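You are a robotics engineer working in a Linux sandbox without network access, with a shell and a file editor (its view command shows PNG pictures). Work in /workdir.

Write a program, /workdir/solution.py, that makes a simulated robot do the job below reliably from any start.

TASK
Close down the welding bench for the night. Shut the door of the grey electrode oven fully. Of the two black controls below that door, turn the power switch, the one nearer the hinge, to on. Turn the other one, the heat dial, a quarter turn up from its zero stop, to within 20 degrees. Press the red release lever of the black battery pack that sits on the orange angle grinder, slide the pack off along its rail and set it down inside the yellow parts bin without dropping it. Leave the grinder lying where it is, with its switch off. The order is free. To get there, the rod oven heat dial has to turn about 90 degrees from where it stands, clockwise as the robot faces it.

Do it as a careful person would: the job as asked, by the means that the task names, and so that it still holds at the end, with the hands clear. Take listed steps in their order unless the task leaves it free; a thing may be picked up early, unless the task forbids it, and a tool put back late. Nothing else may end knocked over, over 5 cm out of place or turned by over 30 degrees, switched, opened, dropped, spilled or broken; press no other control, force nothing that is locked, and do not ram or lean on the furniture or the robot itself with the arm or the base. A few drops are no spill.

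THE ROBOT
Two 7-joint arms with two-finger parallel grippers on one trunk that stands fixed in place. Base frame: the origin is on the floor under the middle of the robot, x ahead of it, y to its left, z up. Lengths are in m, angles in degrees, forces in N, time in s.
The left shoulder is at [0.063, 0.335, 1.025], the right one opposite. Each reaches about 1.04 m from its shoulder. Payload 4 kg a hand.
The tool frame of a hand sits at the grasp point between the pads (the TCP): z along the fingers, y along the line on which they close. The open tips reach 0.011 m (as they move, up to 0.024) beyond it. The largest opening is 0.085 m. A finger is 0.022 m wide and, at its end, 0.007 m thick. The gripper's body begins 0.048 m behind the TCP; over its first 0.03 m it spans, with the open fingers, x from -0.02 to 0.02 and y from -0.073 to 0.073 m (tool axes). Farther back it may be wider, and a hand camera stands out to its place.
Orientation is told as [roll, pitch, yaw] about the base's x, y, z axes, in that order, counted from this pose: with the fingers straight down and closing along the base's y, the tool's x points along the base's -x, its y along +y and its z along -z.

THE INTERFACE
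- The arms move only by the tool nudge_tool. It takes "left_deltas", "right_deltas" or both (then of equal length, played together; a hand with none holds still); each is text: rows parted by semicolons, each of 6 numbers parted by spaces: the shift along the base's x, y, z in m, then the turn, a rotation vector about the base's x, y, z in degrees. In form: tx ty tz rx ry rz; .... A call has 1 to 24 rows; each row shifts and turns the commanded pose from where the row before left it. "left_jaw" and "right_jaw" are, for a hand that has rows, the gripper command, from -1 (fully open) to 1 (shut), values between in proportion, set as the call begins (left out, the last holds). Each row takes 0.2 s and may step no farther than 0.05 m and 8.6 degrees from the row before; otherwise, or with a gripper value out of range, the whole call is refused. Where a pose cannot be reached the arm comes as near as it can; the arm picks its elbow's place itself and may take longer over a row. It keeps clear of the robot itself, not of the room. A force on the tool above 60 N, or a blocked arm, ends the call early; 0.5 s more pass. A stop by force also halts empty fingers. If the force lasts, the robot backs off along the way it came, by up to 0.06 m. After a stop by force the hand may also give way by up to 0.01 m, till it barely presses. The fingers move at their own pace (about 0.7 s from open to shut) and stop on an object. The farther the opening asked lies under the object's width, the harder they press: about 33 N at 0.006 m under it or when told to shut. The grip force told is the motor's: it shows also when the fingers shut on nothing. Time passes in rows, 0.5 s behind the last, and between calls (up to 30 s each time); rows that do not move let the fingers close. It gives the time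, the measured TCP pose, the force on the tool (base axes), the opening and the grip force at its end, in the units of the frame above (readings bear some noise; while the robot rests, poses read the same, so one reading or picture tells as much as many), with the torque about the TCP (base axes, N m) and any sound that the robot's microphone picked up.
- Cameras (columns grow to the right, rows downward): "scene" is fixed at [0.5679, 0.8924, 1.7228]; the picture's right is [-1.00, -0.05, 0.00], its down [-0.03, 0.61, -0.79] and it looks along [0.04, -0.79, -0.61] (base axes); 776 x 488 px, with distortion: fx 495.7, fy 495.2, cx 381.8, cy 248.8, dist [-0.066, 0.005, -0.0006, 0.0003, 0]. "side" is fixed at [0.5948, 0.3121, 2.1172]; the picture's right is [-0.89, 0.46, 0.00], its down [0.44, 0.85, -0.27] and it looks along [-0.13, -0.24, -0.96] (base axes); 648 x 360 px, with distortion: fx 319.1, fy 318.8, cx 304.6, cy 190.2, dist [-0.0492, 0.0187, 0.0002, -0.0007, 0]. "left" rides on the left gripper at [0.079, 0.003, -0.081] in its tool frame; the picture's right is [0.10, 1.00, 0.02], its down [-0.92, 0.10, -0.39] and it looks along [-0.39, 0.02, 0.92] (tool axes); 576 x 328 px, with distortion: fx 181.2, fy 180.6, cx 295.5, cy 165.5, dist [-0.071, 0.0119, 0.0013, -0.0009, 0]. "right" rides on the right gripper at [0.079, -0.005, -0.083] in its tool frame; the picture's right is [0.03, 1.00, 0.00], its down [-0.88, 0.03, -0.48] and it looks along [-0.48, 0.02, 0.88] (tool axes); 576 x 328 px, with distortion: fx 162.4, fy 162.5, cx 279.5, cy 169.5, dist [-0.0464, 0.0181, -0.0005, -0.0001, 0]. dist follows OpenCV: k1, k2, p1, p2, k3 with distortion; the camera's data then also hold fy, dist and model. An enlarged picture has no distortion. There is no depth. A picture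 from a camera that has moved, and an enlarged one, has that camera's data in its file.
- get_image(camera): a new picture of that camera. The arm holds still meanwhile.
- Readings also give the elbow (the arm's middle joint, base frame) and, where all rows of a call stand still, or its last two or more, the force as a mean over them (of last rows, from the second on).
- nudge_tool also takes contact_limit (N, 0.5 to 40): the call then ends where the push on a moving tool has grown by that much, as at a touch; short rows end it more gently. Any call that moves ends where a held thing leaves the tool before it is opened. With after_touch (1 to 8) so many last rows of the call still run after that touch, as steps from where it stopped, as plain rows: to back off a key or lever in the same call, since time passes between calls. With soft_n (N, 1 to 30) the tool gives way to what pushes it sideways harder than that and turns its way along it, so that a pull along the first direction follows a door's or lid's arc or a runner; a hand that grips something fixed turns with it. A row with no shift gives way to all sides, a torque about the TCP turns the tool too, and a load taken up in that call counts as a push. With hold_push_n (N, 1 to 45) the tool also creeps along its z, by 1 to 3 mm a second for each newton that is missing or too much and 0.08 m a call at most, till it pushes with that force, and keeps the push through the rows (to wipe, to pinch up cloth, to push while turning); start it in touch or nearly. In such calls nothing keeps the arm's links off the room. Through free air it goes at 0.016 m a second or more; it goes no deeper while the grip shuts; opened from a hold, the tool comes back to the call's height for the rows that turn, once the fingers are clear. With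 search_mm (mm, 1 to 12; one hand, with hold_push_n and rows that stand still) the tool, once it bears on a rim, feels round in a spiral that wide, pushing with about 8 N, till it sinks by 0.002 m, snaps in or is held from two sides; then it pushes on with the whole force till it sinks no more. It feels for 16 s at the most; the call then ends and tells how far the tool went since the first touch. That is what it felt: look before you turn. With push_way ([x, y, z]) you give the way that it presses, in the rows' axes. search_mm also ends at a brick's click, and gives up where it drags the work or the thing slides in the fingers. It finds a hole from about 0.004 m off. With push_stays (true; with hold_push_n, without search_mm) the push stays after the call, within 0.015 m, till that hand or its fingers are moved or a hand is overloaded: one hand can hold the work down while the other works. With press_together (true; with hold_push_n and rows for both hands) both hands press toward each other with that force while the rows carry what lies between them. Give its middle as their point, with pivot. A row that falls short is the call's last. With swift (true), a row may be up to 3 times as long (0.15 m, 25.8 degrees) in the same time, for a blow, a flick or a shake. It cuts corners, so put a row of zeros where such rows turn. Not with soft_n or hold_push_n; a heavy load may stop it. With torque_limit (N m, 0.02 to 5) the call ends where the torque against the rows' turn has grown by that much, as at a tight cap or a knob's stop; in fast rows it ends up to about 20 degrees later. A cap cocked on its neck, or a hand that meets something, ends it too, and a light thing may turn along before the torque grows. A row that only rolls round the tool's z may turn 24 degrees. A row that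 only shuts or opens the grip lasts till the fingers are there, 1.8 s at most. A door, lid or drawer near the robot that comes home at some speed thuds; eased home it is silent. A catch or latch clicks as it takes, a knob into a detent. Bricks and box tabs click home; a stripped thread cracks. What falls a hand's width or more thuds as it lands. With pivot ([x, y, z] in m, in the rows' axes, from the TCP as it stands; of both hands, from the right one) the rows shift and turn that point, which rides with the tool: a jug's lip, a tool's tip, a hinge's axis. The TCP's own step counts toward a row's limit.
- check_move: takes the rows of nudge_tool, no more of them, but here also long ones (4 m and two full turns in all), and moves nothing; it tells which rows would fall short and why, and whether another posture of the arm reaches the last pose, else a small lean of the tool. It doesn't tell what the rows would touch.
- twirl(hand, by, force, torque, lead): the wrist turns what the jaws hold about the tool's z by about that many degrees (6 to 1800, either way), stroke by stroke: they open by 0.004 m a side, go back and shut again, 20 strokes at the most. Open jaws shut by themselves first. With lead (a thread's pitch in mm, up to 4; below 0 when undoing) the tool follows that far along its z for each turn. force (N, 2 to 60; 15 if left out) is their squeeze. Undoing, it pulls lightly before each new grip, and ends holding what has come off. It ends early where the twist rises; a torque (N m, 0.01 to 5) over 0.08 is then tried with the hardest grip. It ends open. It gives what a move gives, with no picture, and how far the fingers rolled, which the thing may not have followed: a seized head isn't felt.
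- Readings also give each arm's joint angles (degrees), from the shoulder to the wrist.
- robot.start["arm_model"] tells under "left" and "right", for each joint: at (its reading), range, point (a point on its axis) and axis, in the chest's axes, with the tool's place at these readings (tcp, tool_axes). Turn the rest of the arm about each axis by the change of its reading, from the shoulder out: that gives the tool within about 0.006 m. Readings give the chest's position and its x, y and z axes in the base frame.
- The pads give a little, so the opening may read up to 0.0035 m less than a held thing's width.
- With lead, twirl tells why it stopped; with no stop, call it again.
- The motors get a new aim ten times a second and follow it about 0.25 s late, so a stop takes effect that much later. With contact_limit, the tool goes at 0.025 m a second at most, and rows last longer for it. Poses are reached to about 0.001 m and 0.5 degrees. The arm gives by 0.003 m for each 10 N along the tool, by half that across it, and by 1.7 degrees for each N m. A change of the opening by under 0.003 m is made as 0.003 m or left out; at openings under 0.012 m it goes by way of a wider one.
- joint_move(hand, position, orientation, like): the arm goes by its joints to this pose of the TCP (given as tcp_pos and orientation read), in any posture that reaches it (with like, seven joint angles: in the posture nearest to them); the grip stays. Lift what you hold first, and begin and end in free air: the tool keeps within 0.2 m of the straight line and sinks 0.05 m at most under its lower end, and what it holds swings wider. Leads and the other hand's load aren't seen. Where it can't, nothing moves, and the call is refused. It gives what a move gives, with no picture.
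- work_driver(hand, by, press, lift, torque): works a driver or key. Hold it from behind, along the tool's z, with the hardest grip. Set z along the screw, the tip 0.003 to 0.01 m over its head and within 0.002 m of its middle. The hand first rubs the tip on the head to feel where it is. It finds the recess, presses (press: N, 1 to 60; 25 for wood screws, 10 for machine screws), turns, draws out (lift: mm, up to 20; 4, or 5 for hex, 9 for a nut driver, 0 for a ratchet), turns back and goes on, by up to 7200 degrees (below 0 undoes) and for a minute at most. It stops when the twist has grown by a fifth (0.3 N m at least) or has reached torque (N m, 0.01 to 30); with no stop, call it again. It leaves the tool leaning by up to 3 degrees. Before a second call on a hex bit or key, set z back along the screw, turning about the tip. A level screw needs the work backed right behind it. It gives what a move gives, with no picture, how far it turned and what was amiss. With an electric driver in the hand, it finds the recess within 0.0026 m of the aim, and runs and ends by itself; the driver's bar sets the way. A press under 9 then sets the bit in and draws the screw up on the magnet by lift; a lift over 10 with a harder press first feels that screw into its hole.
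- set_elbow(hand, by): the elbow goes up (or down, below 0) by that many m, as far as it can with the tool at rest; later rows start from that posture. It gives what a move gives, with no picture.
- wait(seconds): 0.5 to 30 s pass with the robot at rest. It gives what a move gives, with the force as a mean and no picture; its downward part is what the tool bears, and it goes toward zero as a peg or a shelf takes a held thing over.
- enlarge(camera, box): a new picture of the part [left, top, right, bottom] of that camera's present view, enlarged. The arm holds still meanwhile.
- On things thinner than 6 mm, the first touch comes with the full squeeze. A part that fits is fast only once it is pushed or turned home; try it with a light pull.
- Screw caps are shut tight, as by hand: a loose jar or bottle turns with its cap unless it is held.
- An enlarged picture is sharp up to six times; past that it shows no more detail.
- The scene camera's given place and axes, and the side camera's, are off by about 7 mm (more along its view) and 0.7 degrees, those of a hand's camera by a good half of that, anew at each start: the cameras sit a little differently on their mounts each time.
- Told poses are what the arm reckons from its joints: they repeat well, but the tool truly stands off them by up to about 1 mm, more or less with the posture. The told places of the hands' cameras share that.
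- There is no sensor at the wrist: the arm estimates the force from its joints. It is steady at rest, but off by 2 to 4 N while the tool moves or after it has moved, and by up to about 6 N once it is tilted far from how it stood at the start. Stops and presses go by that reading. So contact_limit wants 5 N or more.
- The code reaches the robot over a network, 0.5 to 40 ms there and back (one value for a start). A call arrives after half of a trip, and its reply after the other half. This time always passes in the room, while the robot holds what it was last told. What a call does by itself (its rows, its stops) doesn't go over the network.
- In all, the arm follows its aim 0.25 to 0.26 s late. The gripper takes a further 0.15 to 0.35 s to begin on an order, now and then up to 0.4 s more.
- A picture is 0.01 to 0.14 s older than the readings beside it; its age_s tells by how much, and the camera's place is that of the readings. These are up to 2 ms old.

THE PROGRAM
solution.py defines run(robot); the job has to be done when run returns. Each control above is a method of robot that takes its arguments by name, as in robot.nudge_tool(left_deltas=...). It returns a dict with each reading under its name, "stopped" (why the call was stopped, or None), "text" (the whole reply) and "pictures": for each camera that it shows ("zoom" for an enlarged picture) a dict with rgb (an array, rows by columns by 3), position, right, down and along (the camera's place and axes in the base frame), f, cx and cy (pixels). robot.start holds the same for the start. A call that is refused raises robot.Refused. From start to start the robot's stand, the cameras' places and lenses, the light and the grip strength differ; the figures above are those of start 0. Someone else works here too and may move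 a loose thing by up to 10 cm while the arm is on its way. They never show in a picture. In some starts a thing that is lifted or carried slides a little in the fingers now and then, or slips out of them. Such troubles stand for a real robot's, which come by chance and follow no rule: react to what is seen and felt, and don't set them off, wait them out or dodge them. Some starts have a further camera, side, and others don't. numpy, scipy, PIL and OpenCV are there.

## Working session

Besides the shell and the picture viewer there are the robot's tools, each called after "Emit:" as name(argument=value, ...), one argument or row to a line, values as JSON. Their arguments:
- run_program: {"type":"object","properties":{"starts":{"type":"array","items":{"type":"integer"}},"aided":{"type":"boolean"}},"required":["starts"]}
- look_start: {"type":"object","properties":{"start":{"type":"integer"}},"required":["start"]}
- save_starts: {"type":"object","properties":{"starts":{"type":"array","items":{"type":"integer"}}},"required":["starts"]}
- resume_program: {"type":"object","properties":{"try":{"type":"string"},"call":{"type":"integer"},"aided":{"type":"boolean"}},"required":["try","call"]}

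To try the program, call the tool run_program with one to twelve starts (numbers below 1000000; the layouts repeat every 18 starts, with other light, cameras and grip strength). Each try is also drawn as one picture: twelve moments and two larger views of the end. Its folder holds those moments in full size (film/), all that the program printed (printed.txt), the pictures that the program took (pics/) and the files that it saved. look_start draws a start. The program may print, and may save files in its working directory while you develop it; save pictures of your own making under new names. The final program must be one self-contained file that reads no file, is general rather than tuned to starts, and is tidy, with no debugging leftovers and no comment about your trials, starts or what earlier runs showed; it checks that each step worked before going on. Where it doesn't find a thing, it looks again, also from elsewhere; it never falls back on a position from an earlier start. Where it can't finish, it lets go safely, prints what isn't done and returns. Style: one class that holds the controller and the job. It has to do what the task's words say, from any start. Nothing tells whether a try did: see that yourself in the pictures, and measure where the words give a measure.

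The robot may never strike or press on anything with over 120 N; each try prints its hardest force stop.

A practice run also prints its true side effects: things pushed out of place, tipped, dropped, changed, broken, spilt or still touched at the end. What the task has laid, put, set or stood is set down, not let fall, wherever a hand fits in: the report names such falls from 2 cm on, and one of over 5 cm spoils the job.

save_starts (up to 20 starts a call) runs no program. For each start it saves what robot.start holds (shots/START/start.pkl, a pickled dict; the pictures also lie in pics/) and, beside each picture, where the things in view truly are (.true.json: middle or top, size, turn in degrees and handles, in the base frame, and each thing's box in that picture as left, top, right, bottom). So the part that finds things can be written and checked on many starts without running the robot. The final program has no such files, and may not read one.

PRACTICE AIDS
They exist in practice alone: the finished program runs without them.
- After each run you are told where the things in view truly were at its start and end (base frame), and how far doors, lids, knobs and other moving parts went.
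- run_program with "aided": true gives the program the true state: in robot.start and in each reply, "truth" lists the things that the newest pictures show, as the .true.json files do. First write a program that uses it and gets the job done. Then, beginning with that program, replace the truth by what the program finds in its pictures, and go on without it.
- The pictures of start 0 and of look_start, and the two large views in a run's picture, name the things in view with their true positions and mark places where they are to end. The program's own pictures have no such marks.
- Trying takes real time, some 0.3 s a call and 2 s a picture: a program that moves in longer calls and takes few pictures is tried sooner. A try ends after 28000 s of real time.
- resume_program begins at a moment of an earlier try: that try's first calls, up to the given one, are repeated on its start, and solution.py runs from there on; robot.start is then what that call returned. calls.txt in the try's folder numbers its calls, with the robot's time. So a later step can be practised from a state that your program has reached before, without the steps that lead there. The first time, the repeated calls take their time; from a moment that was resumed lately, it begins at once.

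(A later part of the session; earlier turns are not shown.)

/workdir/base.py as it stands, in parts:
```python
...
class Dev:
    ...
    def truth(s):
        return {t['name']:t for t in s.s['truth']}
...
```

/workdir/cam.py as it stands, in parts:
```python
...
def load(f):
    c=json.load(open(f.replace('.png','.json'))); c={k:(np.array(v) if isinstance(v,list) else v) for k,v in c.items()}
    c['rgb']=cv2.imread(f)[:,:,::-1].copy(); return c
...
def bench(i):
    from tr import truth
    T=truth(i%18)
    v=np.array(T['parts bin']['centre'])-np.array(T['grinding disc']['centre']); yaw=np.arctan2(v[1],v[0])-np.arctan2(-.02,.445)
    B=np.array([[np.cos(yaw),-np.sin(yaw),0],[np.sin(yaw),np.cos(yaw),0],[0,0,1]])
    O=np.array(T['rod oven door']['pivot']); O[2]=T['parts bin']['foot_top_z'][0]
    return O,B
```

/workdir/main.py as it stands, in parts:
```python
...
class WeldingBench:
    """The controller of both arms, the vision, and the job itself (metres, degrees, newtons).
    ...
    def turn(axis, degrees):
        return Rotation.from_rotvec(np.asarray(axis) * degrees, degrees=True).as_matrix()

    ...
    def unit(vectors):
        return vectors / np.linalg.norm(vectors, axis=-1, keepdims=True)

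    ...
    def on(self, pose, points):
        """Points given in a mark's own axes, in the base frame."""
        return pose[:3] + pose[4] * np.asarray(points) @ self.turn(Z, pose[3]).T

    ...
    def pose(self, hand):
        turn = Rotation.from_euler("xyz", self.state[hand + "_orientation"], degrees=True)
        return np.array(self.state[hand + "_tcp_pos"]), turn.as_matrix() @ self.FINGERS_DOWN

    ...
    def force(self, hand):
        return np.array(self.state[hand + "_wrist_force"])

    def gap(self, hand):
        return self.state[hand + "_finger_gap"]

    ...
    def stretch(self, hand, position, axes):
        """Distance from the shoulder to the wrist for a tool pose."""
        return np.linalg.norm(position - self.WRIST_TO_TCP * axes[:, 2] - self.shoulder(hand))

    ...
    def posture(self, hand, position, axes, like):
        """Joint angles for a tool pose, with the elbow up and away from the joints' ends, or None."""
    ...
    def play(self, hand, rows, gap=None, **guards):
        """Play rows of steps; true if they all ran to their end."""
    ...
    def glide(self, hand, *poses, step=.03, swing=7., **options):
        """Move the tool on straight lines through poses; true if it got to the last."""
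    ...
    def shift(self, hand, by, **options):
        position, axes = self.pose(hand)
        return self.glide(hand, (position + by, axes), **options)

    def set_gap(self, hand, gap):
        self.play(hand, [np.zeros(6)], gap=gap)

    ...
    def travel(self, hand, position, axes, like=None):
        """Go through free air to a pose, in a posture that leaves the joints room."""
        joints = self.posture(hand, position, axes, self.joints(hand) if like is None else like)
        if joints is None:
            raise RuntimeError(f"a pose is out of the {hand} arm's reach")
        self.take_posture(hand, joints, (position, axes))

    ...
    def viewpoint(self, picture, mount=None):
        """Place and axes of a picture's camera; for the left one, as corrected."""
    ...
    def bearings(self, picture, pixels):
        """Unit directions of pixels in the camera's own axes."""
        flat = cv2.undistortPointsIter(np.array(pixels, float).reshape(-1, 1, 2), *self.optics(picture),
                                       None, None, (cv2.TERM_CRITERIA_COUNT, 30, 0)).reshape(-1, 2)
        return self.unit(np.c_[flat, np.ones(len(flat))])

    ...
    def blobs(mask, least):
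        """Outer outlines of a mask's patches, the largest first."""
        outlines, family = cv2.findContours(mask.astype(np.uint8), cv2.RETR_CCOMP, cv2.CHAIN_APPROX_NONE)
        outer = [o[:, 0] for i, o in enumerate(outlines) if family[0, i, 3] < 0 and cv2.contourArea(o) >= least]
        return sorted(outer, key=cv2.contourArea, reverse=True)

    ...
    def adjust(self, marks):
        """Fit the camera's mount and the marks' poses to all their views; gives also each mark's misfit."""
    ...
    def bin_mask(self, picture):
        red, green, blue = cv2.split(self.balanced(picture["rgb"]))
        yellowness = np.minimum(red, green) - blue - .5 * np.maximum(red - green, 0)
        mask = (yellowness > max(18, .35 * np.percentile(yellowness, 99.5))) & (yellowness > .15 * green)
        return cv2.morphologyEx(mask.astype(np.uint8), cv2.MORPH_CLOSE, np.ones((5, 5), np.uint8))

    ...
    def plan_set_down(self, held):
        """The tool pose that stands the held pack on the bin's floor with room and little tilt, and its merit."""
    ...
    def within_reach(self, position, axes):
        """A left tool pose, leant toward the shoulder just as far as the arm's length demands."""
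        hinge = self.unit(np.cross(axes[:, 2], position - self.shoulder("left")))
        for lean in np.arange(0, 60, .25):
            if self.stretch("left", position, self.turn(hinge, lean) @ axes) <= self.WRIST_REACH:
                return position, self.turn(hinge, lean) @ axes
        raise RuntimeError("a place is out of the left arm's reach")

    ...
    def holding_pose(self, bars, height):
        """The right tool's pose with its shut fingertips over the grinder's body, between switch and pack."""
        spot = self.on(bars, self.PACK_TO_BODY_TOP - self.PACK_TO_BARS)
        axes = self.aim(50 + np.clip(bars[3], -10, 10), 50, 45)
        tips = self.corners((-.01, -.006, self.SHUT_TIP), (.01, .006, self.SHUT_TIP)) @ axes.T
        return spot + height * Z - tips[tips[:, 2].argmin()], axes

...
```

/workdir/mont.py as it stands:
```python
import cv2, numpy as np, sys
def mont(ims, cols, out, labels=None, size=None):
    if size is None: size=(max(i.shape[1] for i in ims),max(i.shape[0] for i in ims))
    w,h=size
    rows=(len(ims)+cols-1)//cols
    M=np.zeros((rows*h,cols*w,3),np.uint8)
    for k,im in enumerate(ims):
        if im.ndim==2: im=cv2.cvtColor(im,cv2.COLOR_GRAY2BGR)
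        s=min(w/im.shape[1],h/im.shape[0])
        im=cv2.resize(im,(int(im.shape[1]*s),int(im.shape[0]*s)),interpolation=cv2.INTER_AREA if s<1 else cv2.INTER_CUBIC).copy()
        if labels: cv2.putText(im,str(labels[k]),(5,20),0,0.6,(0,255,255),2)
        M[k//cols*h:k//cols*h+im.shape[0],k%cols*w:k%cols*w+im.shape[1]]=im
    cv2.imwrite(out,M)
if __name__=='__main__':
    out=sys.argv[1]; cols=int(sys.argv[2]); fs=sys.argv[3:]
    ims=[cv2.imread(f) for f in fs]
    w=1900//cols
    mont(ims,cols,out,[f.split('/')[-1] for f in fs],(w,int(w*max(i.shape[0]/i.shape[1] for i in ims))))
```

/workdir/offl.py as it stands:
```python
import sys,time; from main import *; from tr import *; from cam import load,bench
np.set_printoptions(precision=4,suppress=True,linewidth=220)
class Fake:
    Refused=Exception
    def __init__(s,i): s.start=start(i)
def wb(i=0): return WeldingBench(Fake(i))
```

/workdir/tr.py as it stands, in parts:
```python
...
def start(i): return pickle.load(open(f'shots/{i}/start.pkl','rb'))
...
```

```bash
cd /workdir && grep -v truth runs/016_start13/log.txt | sed 's/ T \[[^]]*\]//' | cut -c1-200 | grep -v plan_set | grep -v detect | awk '($1>=5 && $1<=27) || $1>=64'; grep '[!#]' runs/016_start0/log.txt | grep -v plan_ | awk '$1>=64' | cut -c1-250
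```

```text
5 joint l 22.6 [0.3601, 0.0799, 1.3099] F [-0.8, -2.2, 0.7] g 0.0853 q [37, -22, -1, 96, -3, 54, 3] dq1 
8 joint l 26.8 [0.4342, -0.002, 1.2228] F [-1.3, -3.2, 2.2] g 0.0853 q [30, -3, 4, 96, -34, 50, 68] dq4 
11 joint l 34.7 [0.362, -0.0633, 1.2203] F [-0.1, -2.1, 0.5] g 0.0853 q [66, -3, -2, 96, 35, 51, -70] dq2 
13 # adjust label [  0.4762  -0.1154   1.1714 -45.0321   0.9998] mount [-0.0026 -0.     -0.     -0.0999  0.0793 -0.1132] mis [0.3] cpu 0.0
14 nudge l 36.9 [0.3631, -0.0635, 1.2204] F [-1.3, -2.4, 0.8] g 0.0 q [66, -3, -2, 96, 35, 51, -71]  
15 joint l 38.4 [0.3659, -0.1154, 1.1871] F [-0.6, -0.9, 2.1] g 0.0 q [67, 3, -3, 98, 41, 43, -57] dq3 
16 nudge l 39.3 [0.394, -0.1442, 1.1864] F [-0.3, -1.5, 0.0] g 0.0 q [65, 8, -3, 92, 39, 42, -53]  
17 nudge l 44.6 [0.4678, -0.2002, 1.187] F [-1.4, -2.4, 2.1] g 0.0 q [59, 19, -3, 78, 34, 41, -44]  
18 nudge l 49.5 [0.5368, -0.226, 1.1879] F [-3.5, -0.8, 1.1] g 0.0 q [64, 32, 5, 57, 34, 54, -51]  !['heard: click', "stopped in row 22 (left hand): the force on the tool changed by as much as was ask
19 nudge l 50.5 [0.4874, -0.2189, 1.1875] F [0.5, -2.3, 0.2] g 0.0 q [70, 28, 7, 64, 37, 55, -57]  
20 joint l 54.9 [0.4843, -0.0647, 1.223] F [0.1, -3.3, 0.6] g 0.0 q [42, 5, -2, 88, 4, 40, 14] dq2 
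23 joint l 60.9 [0.4436, -0.1496, 1.2209] F [0.7, -1.2, 0.1] g 0.0 q [70, 21, 1, 68, 43, 69, -87] dq0 
25 # adjust label [ 0.567  -0.1599  1.1716 -5.5492  1.001 ] mount [-0.003  -0.0002 -0.     -0.1383  0.1456 -0.1428] mis [0.2 0.3] cpu 0.0
26 joint l 67.3 [0.326, -0.098, 1.1324] F [-1.4, -4.9, -0.2] g 0.0 q [59, -5, 1, 125, -27, 0, 22] dq3 
27 joint l 70.7 [0.4583, -0.0891, 1.0515] F [-2.2, -3.9, 1.7] g 0.0 q [69, 23, 0, 123, -63, -53, 31] dq0 
64 joint l 126.2 [0.5496, 0.3009, 1.2203] F [-0.5, -0.6, 0.5] g 0.0296 q [5, -4, 3, 93, -2, 50, 4] dq3 
68 joint l 128.7 [0.5995, 0.2221, 1.0695] F [-1.4, 0.0, 0.7] g 0.0296 q [16, 10, -1, 103, 21, 32, -31] dq1 
71 joint l 134.1 [0.6428, 0.2773, 1.0923] F [0.3, 0.0, -1.4] g 0.0296 q [-3, 22, -3, 76, -10, 60, 59] dq3 
74 joint l 136.3 [0.6678, 0.3141, 1.0723] F [-0.4, -3.5, 0.3] g 0.0296 q [-16, 35, -2, 63, -34, 78, 86] dq2 
76 # adjust bars [ 0.7101  0.217   1.0037 -5.5702  1.0109] mount [-0.0033 -0.0004  0.0034 -0.1935  0.1928 -0.0905] mis [0.2 0.3 0.6 1.6] cpu 0.2
77 joint l 141.4 [0.5502, 0.2999, 1.2203] F [-0.1, -0.7, 0.0] g 0.0296 q [3, -4, 1, 93, -3, 49, 4] dq1 
78 # fit_bin [ 0.9267 0.1766 0.9069 -5.9068 0.9989] cpu 0.1
79 joint l 143.9 [0.7605, 0.21, 1.1447] F [-0.3, -1.5, 0.6] g 0.0296 q [9, 29, 0, 61, 0, 51, 1] dq1 
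80 # fit_bin [ 0.9216 0.1765 0.9069 -5.8178 0.998 ] cpu 0.1
80 # plan_grasp (array([0.7074, 0.2173, 0.9907]), array([[ 0.1088, -0.9806, -0.1628], [-0.6876, 0.044 , -0.7248], [ 0.7179, 0.1908, -0.6695]])) cpu 0.5
81 nudge l 146.0 [0.7603, 0.2102, 1.1448] F [-0.3, -1.6, 0.5] g 0.0853 q [9, 29, 0, 61, 0, 51, 1]  
82 joint l 150.5 [0.7263, 0.2157, 1.0799] F [-0.7, -2.9, 2.0] g 0.0853 q [-10, 67, -10, 5, -41, 110, 76] dq9 
83 nudge l 151.4 [0.7192, 0.2172, 1.0392] F [0.0, -2.1, 1.2] g 0.0853 q [-10, 71, -10, 4, -40, 112, 78]  
84 nudge r 153.1 [0.2763, -0.4538, 1.2907] F [-1.0, 0.2, 0.1] g 0.0 q [-27, -12, 2, 72, 1, 108, 0]  
85 joint r 157.3 [0.4109, 0.0657, 1.2404] F [1.5, 0.3, 0.6] g 0.0 q [47, 3, -4, 82, 6, 56, -53] dq3 
86 nudge r 161.0 [0.6149, 0.2185, 1.0278] F [-0.2, 0.0, 0.8] g 0.0 q [44, 41, -2, 63, 1, 36, -46]  
89 nudge r 164.7 [0.6152, 0.2181, 0.9946] F [-0.5, 0.5, 1.5] g 0.0 q [44, 42, -1, 67, 1, 30, -46]  !["stopped in row 15 (right hand): the force on the tool changed by as much as was asked; the command
92 nudge l 169.4 [0.7092, 0.2169, 0.991] F [0.1, -1.8, 0.7] g 0.0853 q [-3, 71, 54, 17, -98, 117, 89]  
93 nudge l 171.0 [0.7072, 0.2183, 0.9909] F [-1.6, -2.4, 3.3] g 0.0716 q [-3, 71, 54, 16, -98, 117, 88]  
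94 nudge l 171.7 [0.7069, 0.2191, 0.9912] F [-0.5, -1.6, 4.5] g 0.0716 q [-3, 72, 54, 16, -98, 118, 88]  
95 nudge l 175.0 [0.7079, 0.2175, 1.0148] F [-0.1, -2.6, -4.4] g 0.0713 q [-7, 72, 51, 5, -100, 117, 80]  !['heard: pop']
96 nudge l 176.1 [0.7073, 0.2165, 1.0403] F [-0.4, -3.1, -3.0] g 0.0713 q [-6, 69, 49, 9, -96, 117, 81]  
97 nudge r 179.6 [0.4096, 0.065, 1.2395] F [-0.6, 1.4, 0.0] g 0.0 q [51, 2, 0, 82, 5, 56, -53]  
98 joint r 183.8 [0.2774, -0.4543, 1.2915] F [-0.1, 0.7, 0.2] g 0.0 q [-27, -12, 2, 72, 1, 108, -1] dq3 
99 nudge l 184.9 [0.7068, 0.2172, 1.068] F [0.7, -1.7, -2.8] g 0.0713 q [-6, 66, 48, 10, -96, 117, 80]  
101 # pack_in_hand (array([-0.006 , 0.0017, 0.0084]), array([[ 0.1573, -0.6595, 0.7351], [-0.9843, -0.0448, 0.1705], [-0.0796, -0.7504, -0.6562]])) cpu 0.1
102 nudge l 190.8 [0.8531, 0.1739, 1.0731] F [0.3, -0.7, -3.5] g 0.0716 q [30, 55, 69, 47, -73, 68, 24]  
103 nudge l 192.2 [0.9076, 0.1578, 1.0756] F [-0.8, -2.4, -3.2] g 0.0716 q [15, 64, 67, 12, -73, 74, 4]  
104 # fit_bin [ 0.9157 0.1768 0.9069 -5.6468 1.004 ] cpu 0.0
105 nudge l 197.4 [0.9091, 0.1577, 0.9634] F [-0.6, -0.8, -4.8] g 0.0716 q [18, 70, 68, 19, -75, 71, 8]  
106 nudge l 200.0 [0.9093, 0.1583, 0.9547] F [-0.6, -2.5, -1.1] g 0.0716 q [19, 70, 67, 22, -75, 70, 11]  !["stopped in row 10 (left hand): the force on the tool changed by as much as was asked; the c
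107 nudge l 201.1 [0.9093, 0.1582, 0.9549] F [0.2, -2.1, -1.5] g 0.0853 q [19, 70, 68, 22, -75, 70, 10]  
108 nudge l 204.4 [0.9079, 0.1576, 1.0761] F [0.6, -1.1, 0.1] g 0.0853 q [14, 64, 66, 10, -71, 74, 2]  
109 joint l 208.9 [0.7548, 0.2102, 1.1447] F [0.3, -0.4, -1.3] g 0.0853 q [11, 28, 2, 63, -3, 51, 2] dq1 
75 # adjust bars [0.678  0.3128 0.9989 3.8007 0.999 ] mount [ 0.0007 -0.0009 -0.0031 -0.3622 -0.1555  0.1379] mis [0.3 0.3 0.5 1.3] cpu 0.1
77 # fit_bin [0.8967 0.3075 0.9032 3.7167 0.9905] cpu 0.1
79 # fit_bin [0.8924 0.3075 0.9032 3.9079 0.9836] cpu 0.1
88 nudge r 166.3 [0.5851, 0.2996, 0.9906] F [0.0, -0.8, 2.9] T [-0.13, 0.03, 0.05] g 0.0 q [48, 49, -3, 56, -2, 36, -39]  !["stopped in row 15 (right hand): the force on the tool changed by as much as was asked; the commanded pose now lies on the row
94 nudge l 174.9 [0.6754, 0.3122, 1.0098] F [1.3, -0.1, -3.4] T [-0.17, 0.09, -0.08] g 0.0716 q [-11, 57, -13, 26, -10, 107, 82]  !['heard: pop']
100 # pack_in_hand (array([-0.0029, 0.0004, 0.0111]), array([[ 0.1143, -0.9343, 0.3377], [-0.9794, -0.0491, 0.1957], [-0.1663, -0.3531, -0.9207]])) cpu 0.1
103 # fit_bin [0.8878 0.3064 0.9032 3.9938 0.9889] cpu 0.0
105 nudge l 200.9 [0.8826, 0.3023, 0.9415] F [0.0, 0.0, -1.1] T [-0.1, 0.11, -0.03] g 0.0716 q [-3, 65, -6, 22, -6, 68, -5]  !["stopped in row 13 (left hand): the force on the tool changed by as much as was asked; the commanded pose now lies on the r
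```

View /workdir/runs/016_start13/film.png

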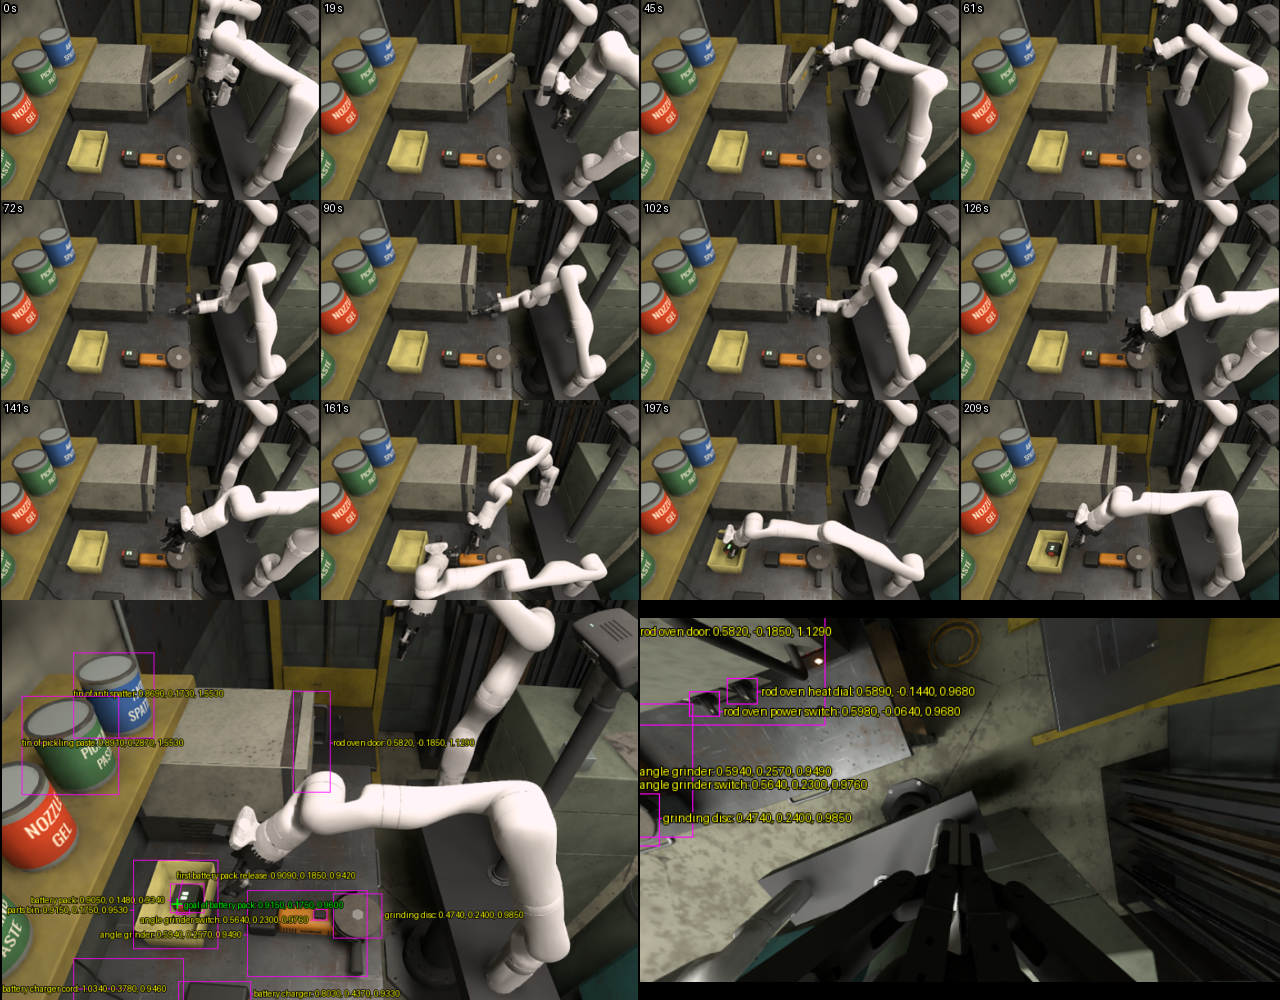

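```bash
cd /workdir && cat > tmp/b3.py <<'E'
from offl import *
from mont import mont
import glob
ims=[]
for d in ('016_start0','016_start13'):
    i=int(d.split('start')[1]); w=wb(i); T=truth(i)
    fs=sorted(glob.glob(f'runs/{d}/pics/*_left.png'))
    for f in (fs[-6],fs[-4],fs[-2],fs[-1]):
        p=load(f); p['camera']='left'; m=w.bin_mask(p); im=p['rgb'][...,::-1].copy()
        for o in w.blobs(m,300): im[o[:,1],o[:,0]]=(255,0,255)
        ims.append(im[:250,110:470])
mont(ims,4,'tmp/m.png',size=(470,326))
E
python3 tmp/b3.py
```

```text
(no output)
```

View /workdir/tmp/m.png

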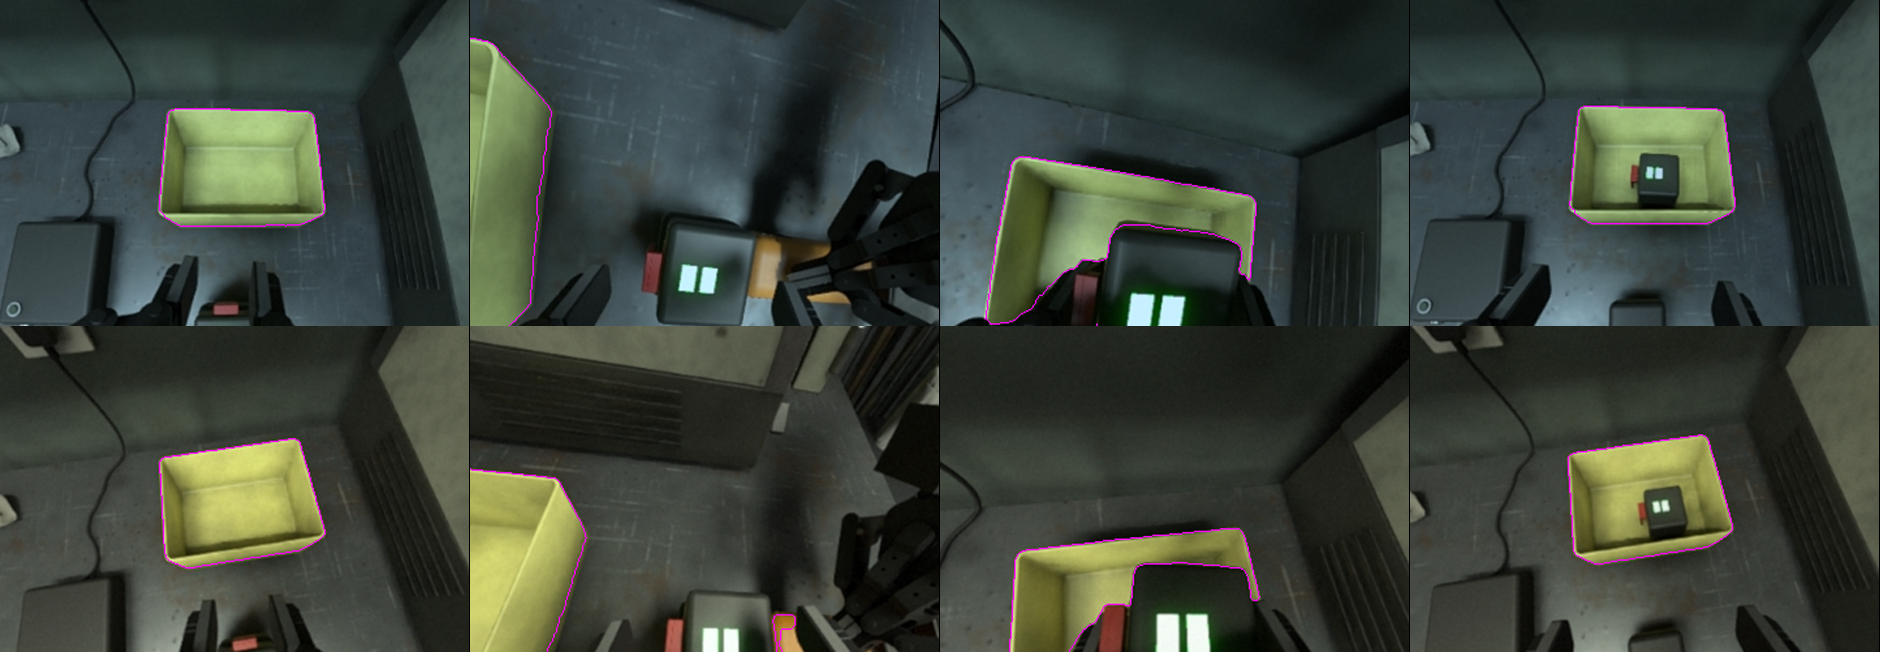

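```bash
cd /workdir && cat > tmp/b4.py <<'E'
from offl import *
import glob,pickle
for d in ('016_start0','016_start13'):
    i=int(d.split('start')[1]); w=wb(i); T=truth(i); O,B=bench(i)
    w.mount=w.adjust(pickle.load(open(f'runs/{d}/marks.pkl','rb')))[0]
    fs=sorted(glob.glob(f'runs/{d}/pics/*_left.png')); D=[]
    for f in (fs[-7],fs[-6],fs[-4],fs[-2],fs[-8],fs[-9],fs[-10]):
        p=load(f); p['camera']='left'; m=w.bin_mask(p); o=w.blobs(m,300)
        if not o: continue
        o=o[0]; o=o[((o>2)&(o<np.array(m.shape[::-1])-3)).all(1)]
        pl,ax=w.viewpoint(p); D.append((pl,w.bearings(p,o[::3])@ax.T))
    c=np.r_[T['parts bin']['centre'][:2],O[2]]
    def res(v,each=False):
        C=np.array([[v[0]+a*(v[2]-(1-k)*v[5]),v[1]+b*(v[3]-(1-k)*v[5]),k*v[4]] for a in(-1,1) for b in(-1,1) for k in (0,1)])@B.T+c; out=[]
        for pl,rays in D:
            K=C-pl; S=w.unit(np.cross(K[:,None],K)[~np.eye(8,dtype=bool)]); out.append(-np.linalg.norm(c+.06*Z-pl)*(rays@S[(S@K.T).min(1)>-1e-9].T).min(1)*1000)
        return [np.median(abs(o)).round(1) for o in out] if each else np.concatenate(out)
    r=least_squares(res,[0,0,.075,.1,.09,0],loss='cauchy',x_scale=.01); print(d,r.x,res(r.x,True),T['parts bin']['size'])
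E
python3 tmp/b4.py
```

```text
016_start0 [ 0.0024 -0.0004  0.0736  0.0993  0.0876  0.006 ] [np.float64(0.9), np.float64(0.6), np.float64(0.9), np.float64(0.7), np.float64(0.4), np.float64(0.5), np.float64(0.5)] [0.15, 0.2, 0.09]
016_start13 [0.0031 0.0024 0.0735 0.1    0.0904 0.0074] [np.float64(1.0), np.float64(0.6), np.float64(0.6), np.float64(0.9), np.float64(0.2), np.float64(0.5), np.float64(0.7)] [0.15, 0.2, 0.09]
```

```bash
cd /workdir && cut -c1-220 e1.py | head -60; ls runs; cat > tmp/g.py <<'E'
from offl import *
down=np.column_stack([-Y,-X,-Z])
for i in (13,4,6,5,9,0):
    w=wb(i); T=truth(i); O,B=bench(i); yaw=np.degrees(np.arctan2(B[1,0],B[0,0])); w.bin=np.r_[T['parts bin']['centre'][:2],O[2],yaw,1]
    p=np.array(T['battery pack']['centre'])+B@w.PACK_TO_GRIP; out=[]
    for tip,skew in ((12,0),(11,3),(10,6),(10,9),(8,6),(8,9),(6,6),(6,12)):
        for lean in range(20,56):
            g=w.turn(Z,skew)@w.turn(Y,tip)@w.turn(X,-lean)@down
            if w.stretch('left',p+.02*Z,B@g)<w.WRIST_REACH:
                q=w.posture('left',p,B@g,np.array([-10,60,0,30,-20,100,80.])); out.append('%d/%d: %d j6 %s m%.1f'%(tip,skew,lean,q is not None and round(q[5]),1000*w.plan_set_down((-w.PACK_TO_GRIP@g,g.T))[1])); break
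    print(i,' | '.join(out))
E
python3 tmp/g.py
```

```text
def run(robot):
    d=Dev(robot); T=d.truth()
    ax=T['angle grinder switch']['axis']; yaw=np.degrees(np.arctan2(-ax[1],-ax[0])); B=rot('z',yaw)
    O=np.array(T['rod oven door']['pivot']); O[2]=T['parts bin']['foot_top_z'][0]
    W=lambda *p: O+B@np.array(p)
    a0=T['rod oven door']['now']
    h='left'
    import io,contextlib
    out=[]
    def show(c='left'):
        r=dict(d.s); d.pic(c); T=d.truth(); out.append(f"F{r['left_wrist_force']} T{r['left_torque']} {r['left_finger_gap']} {[T[k]['now'] for k in T if k.startswith('rod oven') and 'now' in T[k]]} {d.s.pop('heard','')}"
    with contextlib.redirect_stdout(io.StringIO()):
        p,R=d.pose('right'); d.go('right',p+[-.04,0,.04]); d.go('right',[.25,-.45,1.25],aim(-150,85))
        d.go(h,[.33,.15,1.24],aim(-90,90))
        d.go(h,W(.05,.16,.26),aim(0,45),jaw=.0)
        R=aim(yaw,35); rim=W(.2365,.2,.09)
        for along in (.06,.075,.085,.095,.11,.125):
            d.go(h,rim+R[:,2]*along+R[:,0]*.085,R)
            d.go(h,rim+R[:,2]*along+R[:,0]*.01,R,step=.003,contact_limit=5)
            d.pic('scene'); t=d.truth()['parts bin']
            out.append(f"{along} {(rim-d.pose(h)[0])@R} {d.s['left_wrist_force']} {t['centre']} {t['tilt']}")
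            rim=np.array(t['centre'])+B@[-.0735,-.02,.045]
            d.go(h,d.pose(h)[0]+R[:,0]*.03)
        D=lambda a,x,r,z: O+B@rot('z',-a)@np.array([x,-r,z])
        d.go(h,W(.05,.16,.26),aim(0,45))
        d.go(h,W(-.15,.12,.26),aim(-20,45),jaw=0)
        d.go(h,D(a0,-.05,.23,.25),aim(yaw-a0,20))
        st=d.pose(h); rows=[]
        for a in np.linspace(a0,0,20):
            n=(D(a,-.028,.23,.25),aim(yaw-a,20)); rows+=d.rows(h,*n,start=st); st=n
        d.play(h,rows,contact_limit=25); show()
        d.go(h,D(0,-.10,.17,.20),aim(yaw,15))
        for y,a in ((-.05,-45),(-.13,-60)):
            R=B@rot('x',a)@aim(0,16); g=W(.000,y,.061)
            d.go(h,g-R[:,2]*.06,R,jaw=.035); show()
            r=d.go(h,g,R,step=.005,contact_limit=10); out.append(f"{(d.pose(h)[0]-O)@B} {r['stopped']} {r['left_joint angles']} {r['text'][:200] if 'reach' in r['text'] else ''}")
            d.jaw(h,0); show()
            for k in range(6 if d.s['left_finger_gap']>.003 else 0):
                d.play(h,[np.r_[0,0,0,B[:,0]*5]]*3); show()
            if a==-45 and d.s['left_finger_gap']>.003:
                for k in range(3):
                    d.play(h,[np.r_[0,0,0,B[:,0]*2]]); show()
            d.jaw(h,.03)
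            d.go(h,g-d.pose(h)[1][:,2]*.06); show()
        d.go(h,W(-.10,-.09,.05),aim(yaw,12)); show();  d.zoom(h,W(.03,-.12,.06),.09)
    print('\n'.join(out))
002_start1
003_start0
004_start0
005_start1
006_start1
008_start2
008_start3
008_start4
008_start5
008_start6
008_start7
009_start1
010_start0
011_start0
012_start0
013_start0
014_start0
015_start1
015_start13
015_start2
015_start4
015_start6
016_start0
016_start13
13 11/3: 45 j6 109 m1.2 | 10/6: 33 j6 107 m1.8 | 10/9: 27 j6 107 m1.7 | 8/6: 26 j6 106 m1.8 | 8/9: 21 j6 105 m3.1 | 6/6: 20 j6 103 m0.4 | 6/12: 20 j6 98 m-0.3
4 12/0: 53 j6 111 m2.1 | 11/3: 40 j6 109 m1.2 | 10/6: 28 j6 107 m3.0 | 10/9: 23 j6 107 m0.9 | 8/6: 21 j6 106 m2.7 | 8/9: 20 j6 103 m1.3 | 6/6: 20 j6 101 m2.5 | 6/12: 20 j6 96 m2.6
6 11/3: 39 j6 113 m5.4 | 10/6: 20 j6 110 m1.7 | 10/9: 20 j6 107 m1.8 | 8/6: 20 j6 105 m4.8 | 8/9: 20 j6 102 m4.9 | 6/6: 20 j6 100 m4.5 | 6/12: 20 j6 95 m4.6
5 12/0: 33 j6 113 m6.5 | 11/3: 20 j6 109 m4.2 | 10/6: 20 j6 104 m4.7 | 10/9: 20 j6 101 m4.6 | 8/6: 20 j6 100 m7.4 | 8/9: 20 j6 97 m7.4 | 6/6: 20 j6 95 m6.3 | 6/12: 20 j6 91 m6.5
9 12/0: 42 j6 112 m4.8 | 11/3: 25 j6 110 m4.5 | 10/6: 20 j6 105 m2.2 | 10/9: 20 j6 103 m2.1 | 8/6: 20 j6 101 m5.1 | 8/9: 20 j6 98 m5.3 | 6/6: 20 j6 96 m3.9 | 6/12: 20 j6 92 m3.7
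0 12/0: 20 j6 108 m6.9 | 11/3: 20 j6 103 m7.5 | 10/6: 20 j6 99 m8.4 | 10/9: 20 j6 96 m8.3 | 8/6: 20 j6 95 m9.8 | 8/9: 20 j6 93 m9.7 | 6/6: 20 j6 91 m10.4 | 6/12: 20 j6 87 m10.3
```

```bash
cd /workdir && cat > tmp/x1.py <<'E'

np.set_printoptions(precision=4,suppress=True,linewidth=220)
def run(robot):
    r=robot.get_image(camera='left')
    st=dict(robot.start); st['pictures']=r['pictures']; print('arm_model' in st)
    class R: pass
    robot.start.update(st)
    w=WeldingBench(robot); w.mount=np.array([0.0007,-0.0009,-0.0031,-0.3622,-0.1555,0.1379])
    bars=np.array([0.6765,0.3134,0.9995,3.8,1]); B=w.turn(Z,3.8)
    position=w.on(bars,-w.PACK_TO_BARS+w.PACK_TO_GRIP)
    G=lambda t,k=0:B@w.turn(Z,k)@w.turn(Y,t)@w.turn(X,-22)@np.column_stack([-Y,-X,-Z])
    w.set_gap('left',.085); w.travel('left',*w.within_reach(position+.08*Z,G(5))); w.set_gap('right',0)
    over,pr=w.holding_pose(bars,.03); waiting=over-.12*pr[:,2]-.05*X
    w.travel('right',waiting+(-.1,-.1,.12),pr); w.glide('right',(waiting,pr),(over,pr))
    w.shift('right',-.045*Z,step=.003,contact_limit=8); print(w.pose('right')[0]-over,w.force('right'))
    w.shift('right',-.003*Z); print(w.pose('right')[0]-over,w.force('right'))
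    def tr():
        T={t['name']:t for t in robot.get_image(camera='left')['truth']}
        return T['first battery pack release']['now'],T['battery pack']['centre'][2],T.get('angle grinder',{}).get('tilt')
    for t,k in ((6,6),(6,12),(8,6),(8,9),(10,6)):
        w.glide('left',(position+.03*Z,G(t,k)),(position,G(t,k)),step=.01); w.set_gap('left',0); print(t,k,w.gap('left'),w.force('left'),w.state['left_torque'],tr()); w.set_gap('left',.085)
    for t in (0,2,3.5,5,6.5,8):
        w.glide('left',(position+.03*Z,G(t)),(position,G(t)),step=.01); w.set_gap('left',0); a=tr()
        ok=w.shift('left',.02*Z,step=.002,contact_limit=22); print(t,a,ok,w.gap('left'),w.force('left'),w.force('right'),tr(),w.sounds.strip())
        if 'pop' in w.sounds: break
        w.glide('left',(position,G(t))); w.set_gap('left',.085)
E
cat main.py tmp/x1.py > solution.py; sed -n 78,80p runs/016_start0/calls.txt
```

```text
78 146.3 s joint_move
79 146.3 s get_image
80 148.1 s nudge_tool
```

Emit:
resume_program(
  try="016_start0",
  call=78,
  aided=true,
)

```text
start 0: the program ran to its end; ended at 199 s after 33 calls; force stops 0; side effects: angle grinder is still touched; pack is still touched; pack release is still touched; picture: runs/017_start0/film.png
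truly, at the start (base frame, m): rod oven door middle [0.498, -0.078, 1.125], turned to 41.9 degrees (shut 0.0, open 110.0); rod oven power switch middle [0.614, 0.019, 0.964], turned to -0.0 degrees (shut 0.0, open 90.0); rod oven heat dial middle [0.619, -0.061, 0.964], turned to -0.0 degrees (shut 0.0, open 120.0); angle grinder middle [0.556, 0.335, 0.945], turned -176.0 degrees; battery pack middle [0.67, 0.313, 0.977], turned -176.0 degrees; parts bin middle [0.886, 0.307, 0.949], turned -176.0 degrees; grinding disc middle [0.441, 0.298, 0.981], turned to 0.0 degrees (shut 0.0, open 360.0); angle grinder switch middle [0.531, 0.304, 0.973], slid to 0.0 (shut 0.0, open 0.012)
truly, at the end (base frame, m): rod oven door middle [0.619, -0.104, 1.125], turned to -0.0 degrees (shut 0.0, open 110.0); rod oven power switch middle [0.614, 0.018, 0.964], turned to 90.0 degrees (shut 0.0, open 90.0); rod oven heat dial middle [0.619, -0.062, 0.964], turned to 91.1 degrees (shut 0.0, open 120.0); angle grinder middle [0.555, 0.335, 0.949], turned -176.0 degrees; battery pack middle [0.668, 0.313, 0.984], turned -176.0 degrees; parts bin middle [0.886, 0.307, 0.949], turned -176.0 degrees; first battery pack release middle [0.705, 0.315, 0.993], turned to 3.3 degrees (shut 0.0, open 14.0); angle grinder switch middle [0.528, 0.304, 0.976], slid to 0.0 (shut 0.0, open 0.012); grinding disc middle [0.438, 0.298, 0.982], turned to 0.0 degrees (shut 0.0, open 360.0); battery charger middle [0.732, 0.548, 0.929], turned -86.0 degrees; welding bench fourth drawer middle [0.558, 0.051, 0.786], slid to 0.0 (shut 0.0, open 0.34); battery charger cord middle [0.97, 0.528, 0.942]; welding bench third drawer middle [0.521, 0.612, 0.786], slid to 0.0 (shut 0.0, open 0.34); battery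 charger plug middle [1.058, 0.509, 1.104], turned -86.0 degrees
truly, parts that move: rod oven door turns from 0 (shut) to 110 (open) degrees: 41.9 at the start, -0 to 41.9 on the way, -0 at the end; rod oven power switch turns from 0 (shut) to 90 (open) degrees: -0 at the start, -0 to 90 on the way, 90 at the end; rod oven heat dial turns from 0 (shut) to 120 (open) degrees: -0 at the start, -0 to 91.1 on the way, 91.1 at the end; grinding disc turns from 0 (shut) to 360 (open) degrees: 0 at the start, 0 to 0 on the way, 0 at the end; angle grinder switch slides from 0 (shut) to 12 (open) mm: 0 at the start, 0 to 0 on the way, 0 at the end; first battery pack release turns from 0 (shut) to 14 (open) degrees: -0 at the start, -0 to 11.2 on the way, 3.3 at the end; welding bench fourth drawer slides from 0 (shut) to 340 (open) mm: 0 at the start, 0 to 0 on the way, 0 at the end; welding bench third drawer slides from 0 (shut) to 340 (open) mm: 0 at the start, 0 to 0 on the way, 0 at the end
True
[-0.0001 -0.0009 -0.0338] [-0.3 -0.8  2.6]
[ 0.0002 -0.0007 -0.0337] [ 0.4 -1.3  4.5]
6 6 0.0733 [1.4 1.9 2.8] [-0.25, 0.23, -0.15] (7.4, 0.976, 0)
6 12 0.0756 [-0.6  1.8  4.1] [-0.05, -0.23, 0.08] (7.8, 0.977, 0)
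8 6 0.0729 [2.1 3.9 4.5] [-0.07, -0.25, -0.04] (9.2, 0.977, 0)
8 9 0.0739 [2.1 2.5 3.6] [-0.09, -0.33, 0.01] (9.1, 0.977, 0)
10 6 0.0723 [4.6 1.5 3.7] [0.0, -0.11, -0.06] (11.2, 0.977, 0)
0 (2.1, 0.977, 0) True 0.0713 [  0.7   3.2 -18.9] [-1.8 -2.4  9. ] (3.3, 0.984, 2) pop snap
```

```bash
cd /workdir && python3 - <<'E'
s=open('tmp/x1.py').read()
s=s.replace("w.shift('right',-.003*Z); print(","w.play('right',[np.zeros(6)]*8,hold_push_n=20,push_way=[0,0,-1],push_stays=True); print(w.state['text'][-300:],")
s=s.replace("((6,6),(6,12),(8,6),(8,9),(10,6))","()")
s=s.replace("(0,2,3.5,5,6.5,8)","(0,3,4.5,6,7,8,9,10)")
s=s.replace("if 'pop' in w.sounds: break","w.sounds=''; print('   ',w.pose('left')[0]-position,w.pose('right')[0]-over)\n        if ok and w.force('left')[2]>-9 and w.gap('left')>.06: break")
open('tmp/x1.py','w').write(s)
E
cat main.py tmp/x1.py > solution.py
```

```text
(no output)
```

Emit:
resume_program(
  try="016_start0",
  call=78,
  aided=true,
)

```text
start 0: the program ran to its end; ended at 184 s after 20 calls; force stops 0; side effects: angle grinder is still touched; pack is still touched; pack release is still touched; picture: runs/018_start0/film.png
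truly, at the start (base frame, m): rod oven door middle [0.498, -0.078, 1.125], turned to 41.9 degrees (shut 0.0, open 110.0); rod oven power switch middle [0.614, 0.019, 0.964], turned to -0.0 degrees (shut 0.0, open 90.0); rod oven heat dial middle [0.619, -0.061, 0.964], turned to -0.0 degrees (shut 0.0, open 120.0); angle grinder middle [0.556, 0.335, 0.945], turned -176.0 degrees; battery pack middle [0.67, 0.313, 0.977], turned -176.0 degrees; parts bin middle [0.886, 0.307, 0.949], turned -176.0 degrees; grinding disc middle [0.441, 0.298, 0.981], turned to 0.0 degrees (shut 0.0, open 360.0); angle grinder switch middle [0.531, 0.304, 0.973], slid to 0.0 (shut 0.0, open 0.012)
truly, at the end (base frame, m): rod oven door middle [0.619, -0.104, 1.125], turned to -0.0 degrees (shut 0.0, open 110.0); angle grinder middle [0.556, 0.336, 0.945], turned -176.0 degrees; battery pack middle [0.666, 0.313, 0.995], turned -176.0 degrees; parts bin middle [0.886, 0.307, 0.949], turned -176.0 degrees; first battery pack release middle [0.703, 0.315, 1.002], turned to 4.0 degrees (shut 0.0, open 14.0); angle grinder switch middle [0.531, 0.305, 0.973], slid to 0.0 (shut 0.0, open 0.012); grinding disc middle [0.441, 0.298, 0.981], turned to 0.0 degrees (shut 0.0, open 360.0); battery charger middle [0.732, 0.548, 0.929], turned -86.0 degrees; welding bench fourth drawer middle [0.558, 0.051, 0.786], slid to 0.0 (shut 0.0, open 0.34); welding bench third drawer middle [0.521, 0.612, 0.786], slid to 0.0 (shut 0.0, open 0.34); battery charger cord middle [0.97, 0.528, 0.942]; battery charger plug middle [1.058, 0.509, 1.104], turned -86.0 degrees
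truly, parts that move: rod oven door turns from 0 (shut) to 110 (open) degrees: 41.9 at the start, -0 to 41.9 on the way, -0 at the end; rod oven power switch turns from 0 (shut) to 90 (open) degrees: -0 at the start, -0 to 90 on the way, 90 at the end; rod oven heat dial turns from 0 (shut) to 120 (open) degrees: -0 at the start, -0 to 91.1 on the way, 91.1 at the end; grinding disc turns from 0 (shut) to 360 (open) degrees: 0 at the start, 0 to 0 on the way, 0 at the end; angle grinder switch slides from 0 (shut) to 12 (open) mm: 0 at the start, 0 to 0 on the way, 0 at the end; first battery pack release turns from 0 (shut) to 14 (open) degrees: -0 at the start, -0 to 4.1 on the way, 4 at the end; welding bench fourth drawer slides from 0 (shut) to 340 (open) mm: 0 at the start, 0 to 0 on the way, 0 at the end; welding bench third drawer slides from 0 (shut) to 340 (open) mm: 0 at the start, 0 to 0 on the way, 0 at the end
True
[ 0.0001 -0.001  -0.0336] [-0.4 -1.9  2.2]
ip_force: 27.0
right_joint angles: [47.7, 48.0, -2.4, 57.6, -3.2, 33.2, -37.9]
right_elbow: [0.274, -0.1021, 1.307]
right joints allow a turn about the tool's z of: [160.0, -250.0]
chest position: [-0.0005, -0.0001, 1.025]
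chest axes: [[1.0, 0.0, 0.0005], [0.0, 1.0, 0.0004], [-0.0005, -0.0004, 1.0]] [ 0.     -0.0012 -0.0337] [-3.7 -6.7 19.2]
0 (1.9, 0.977, 0) False 0.0716 [ 5.3  1.7 -1.1] [-2.6 -4.5 19.3] (2.3, 0.977, 0) 
    [0.0015 0.003  0.0017] [ 0.0001  0.0002 -0.0339]
3 (4.1, 0.976, 0) True 0.0716 [ 0.2  1.  -1.8] [-2.2 -3.7 18.6] (4.0, 0.995, 0) pop
    [-0.0025 -0.0063  0.0188] [ 0.0001  0.0002 -0.0339]
```

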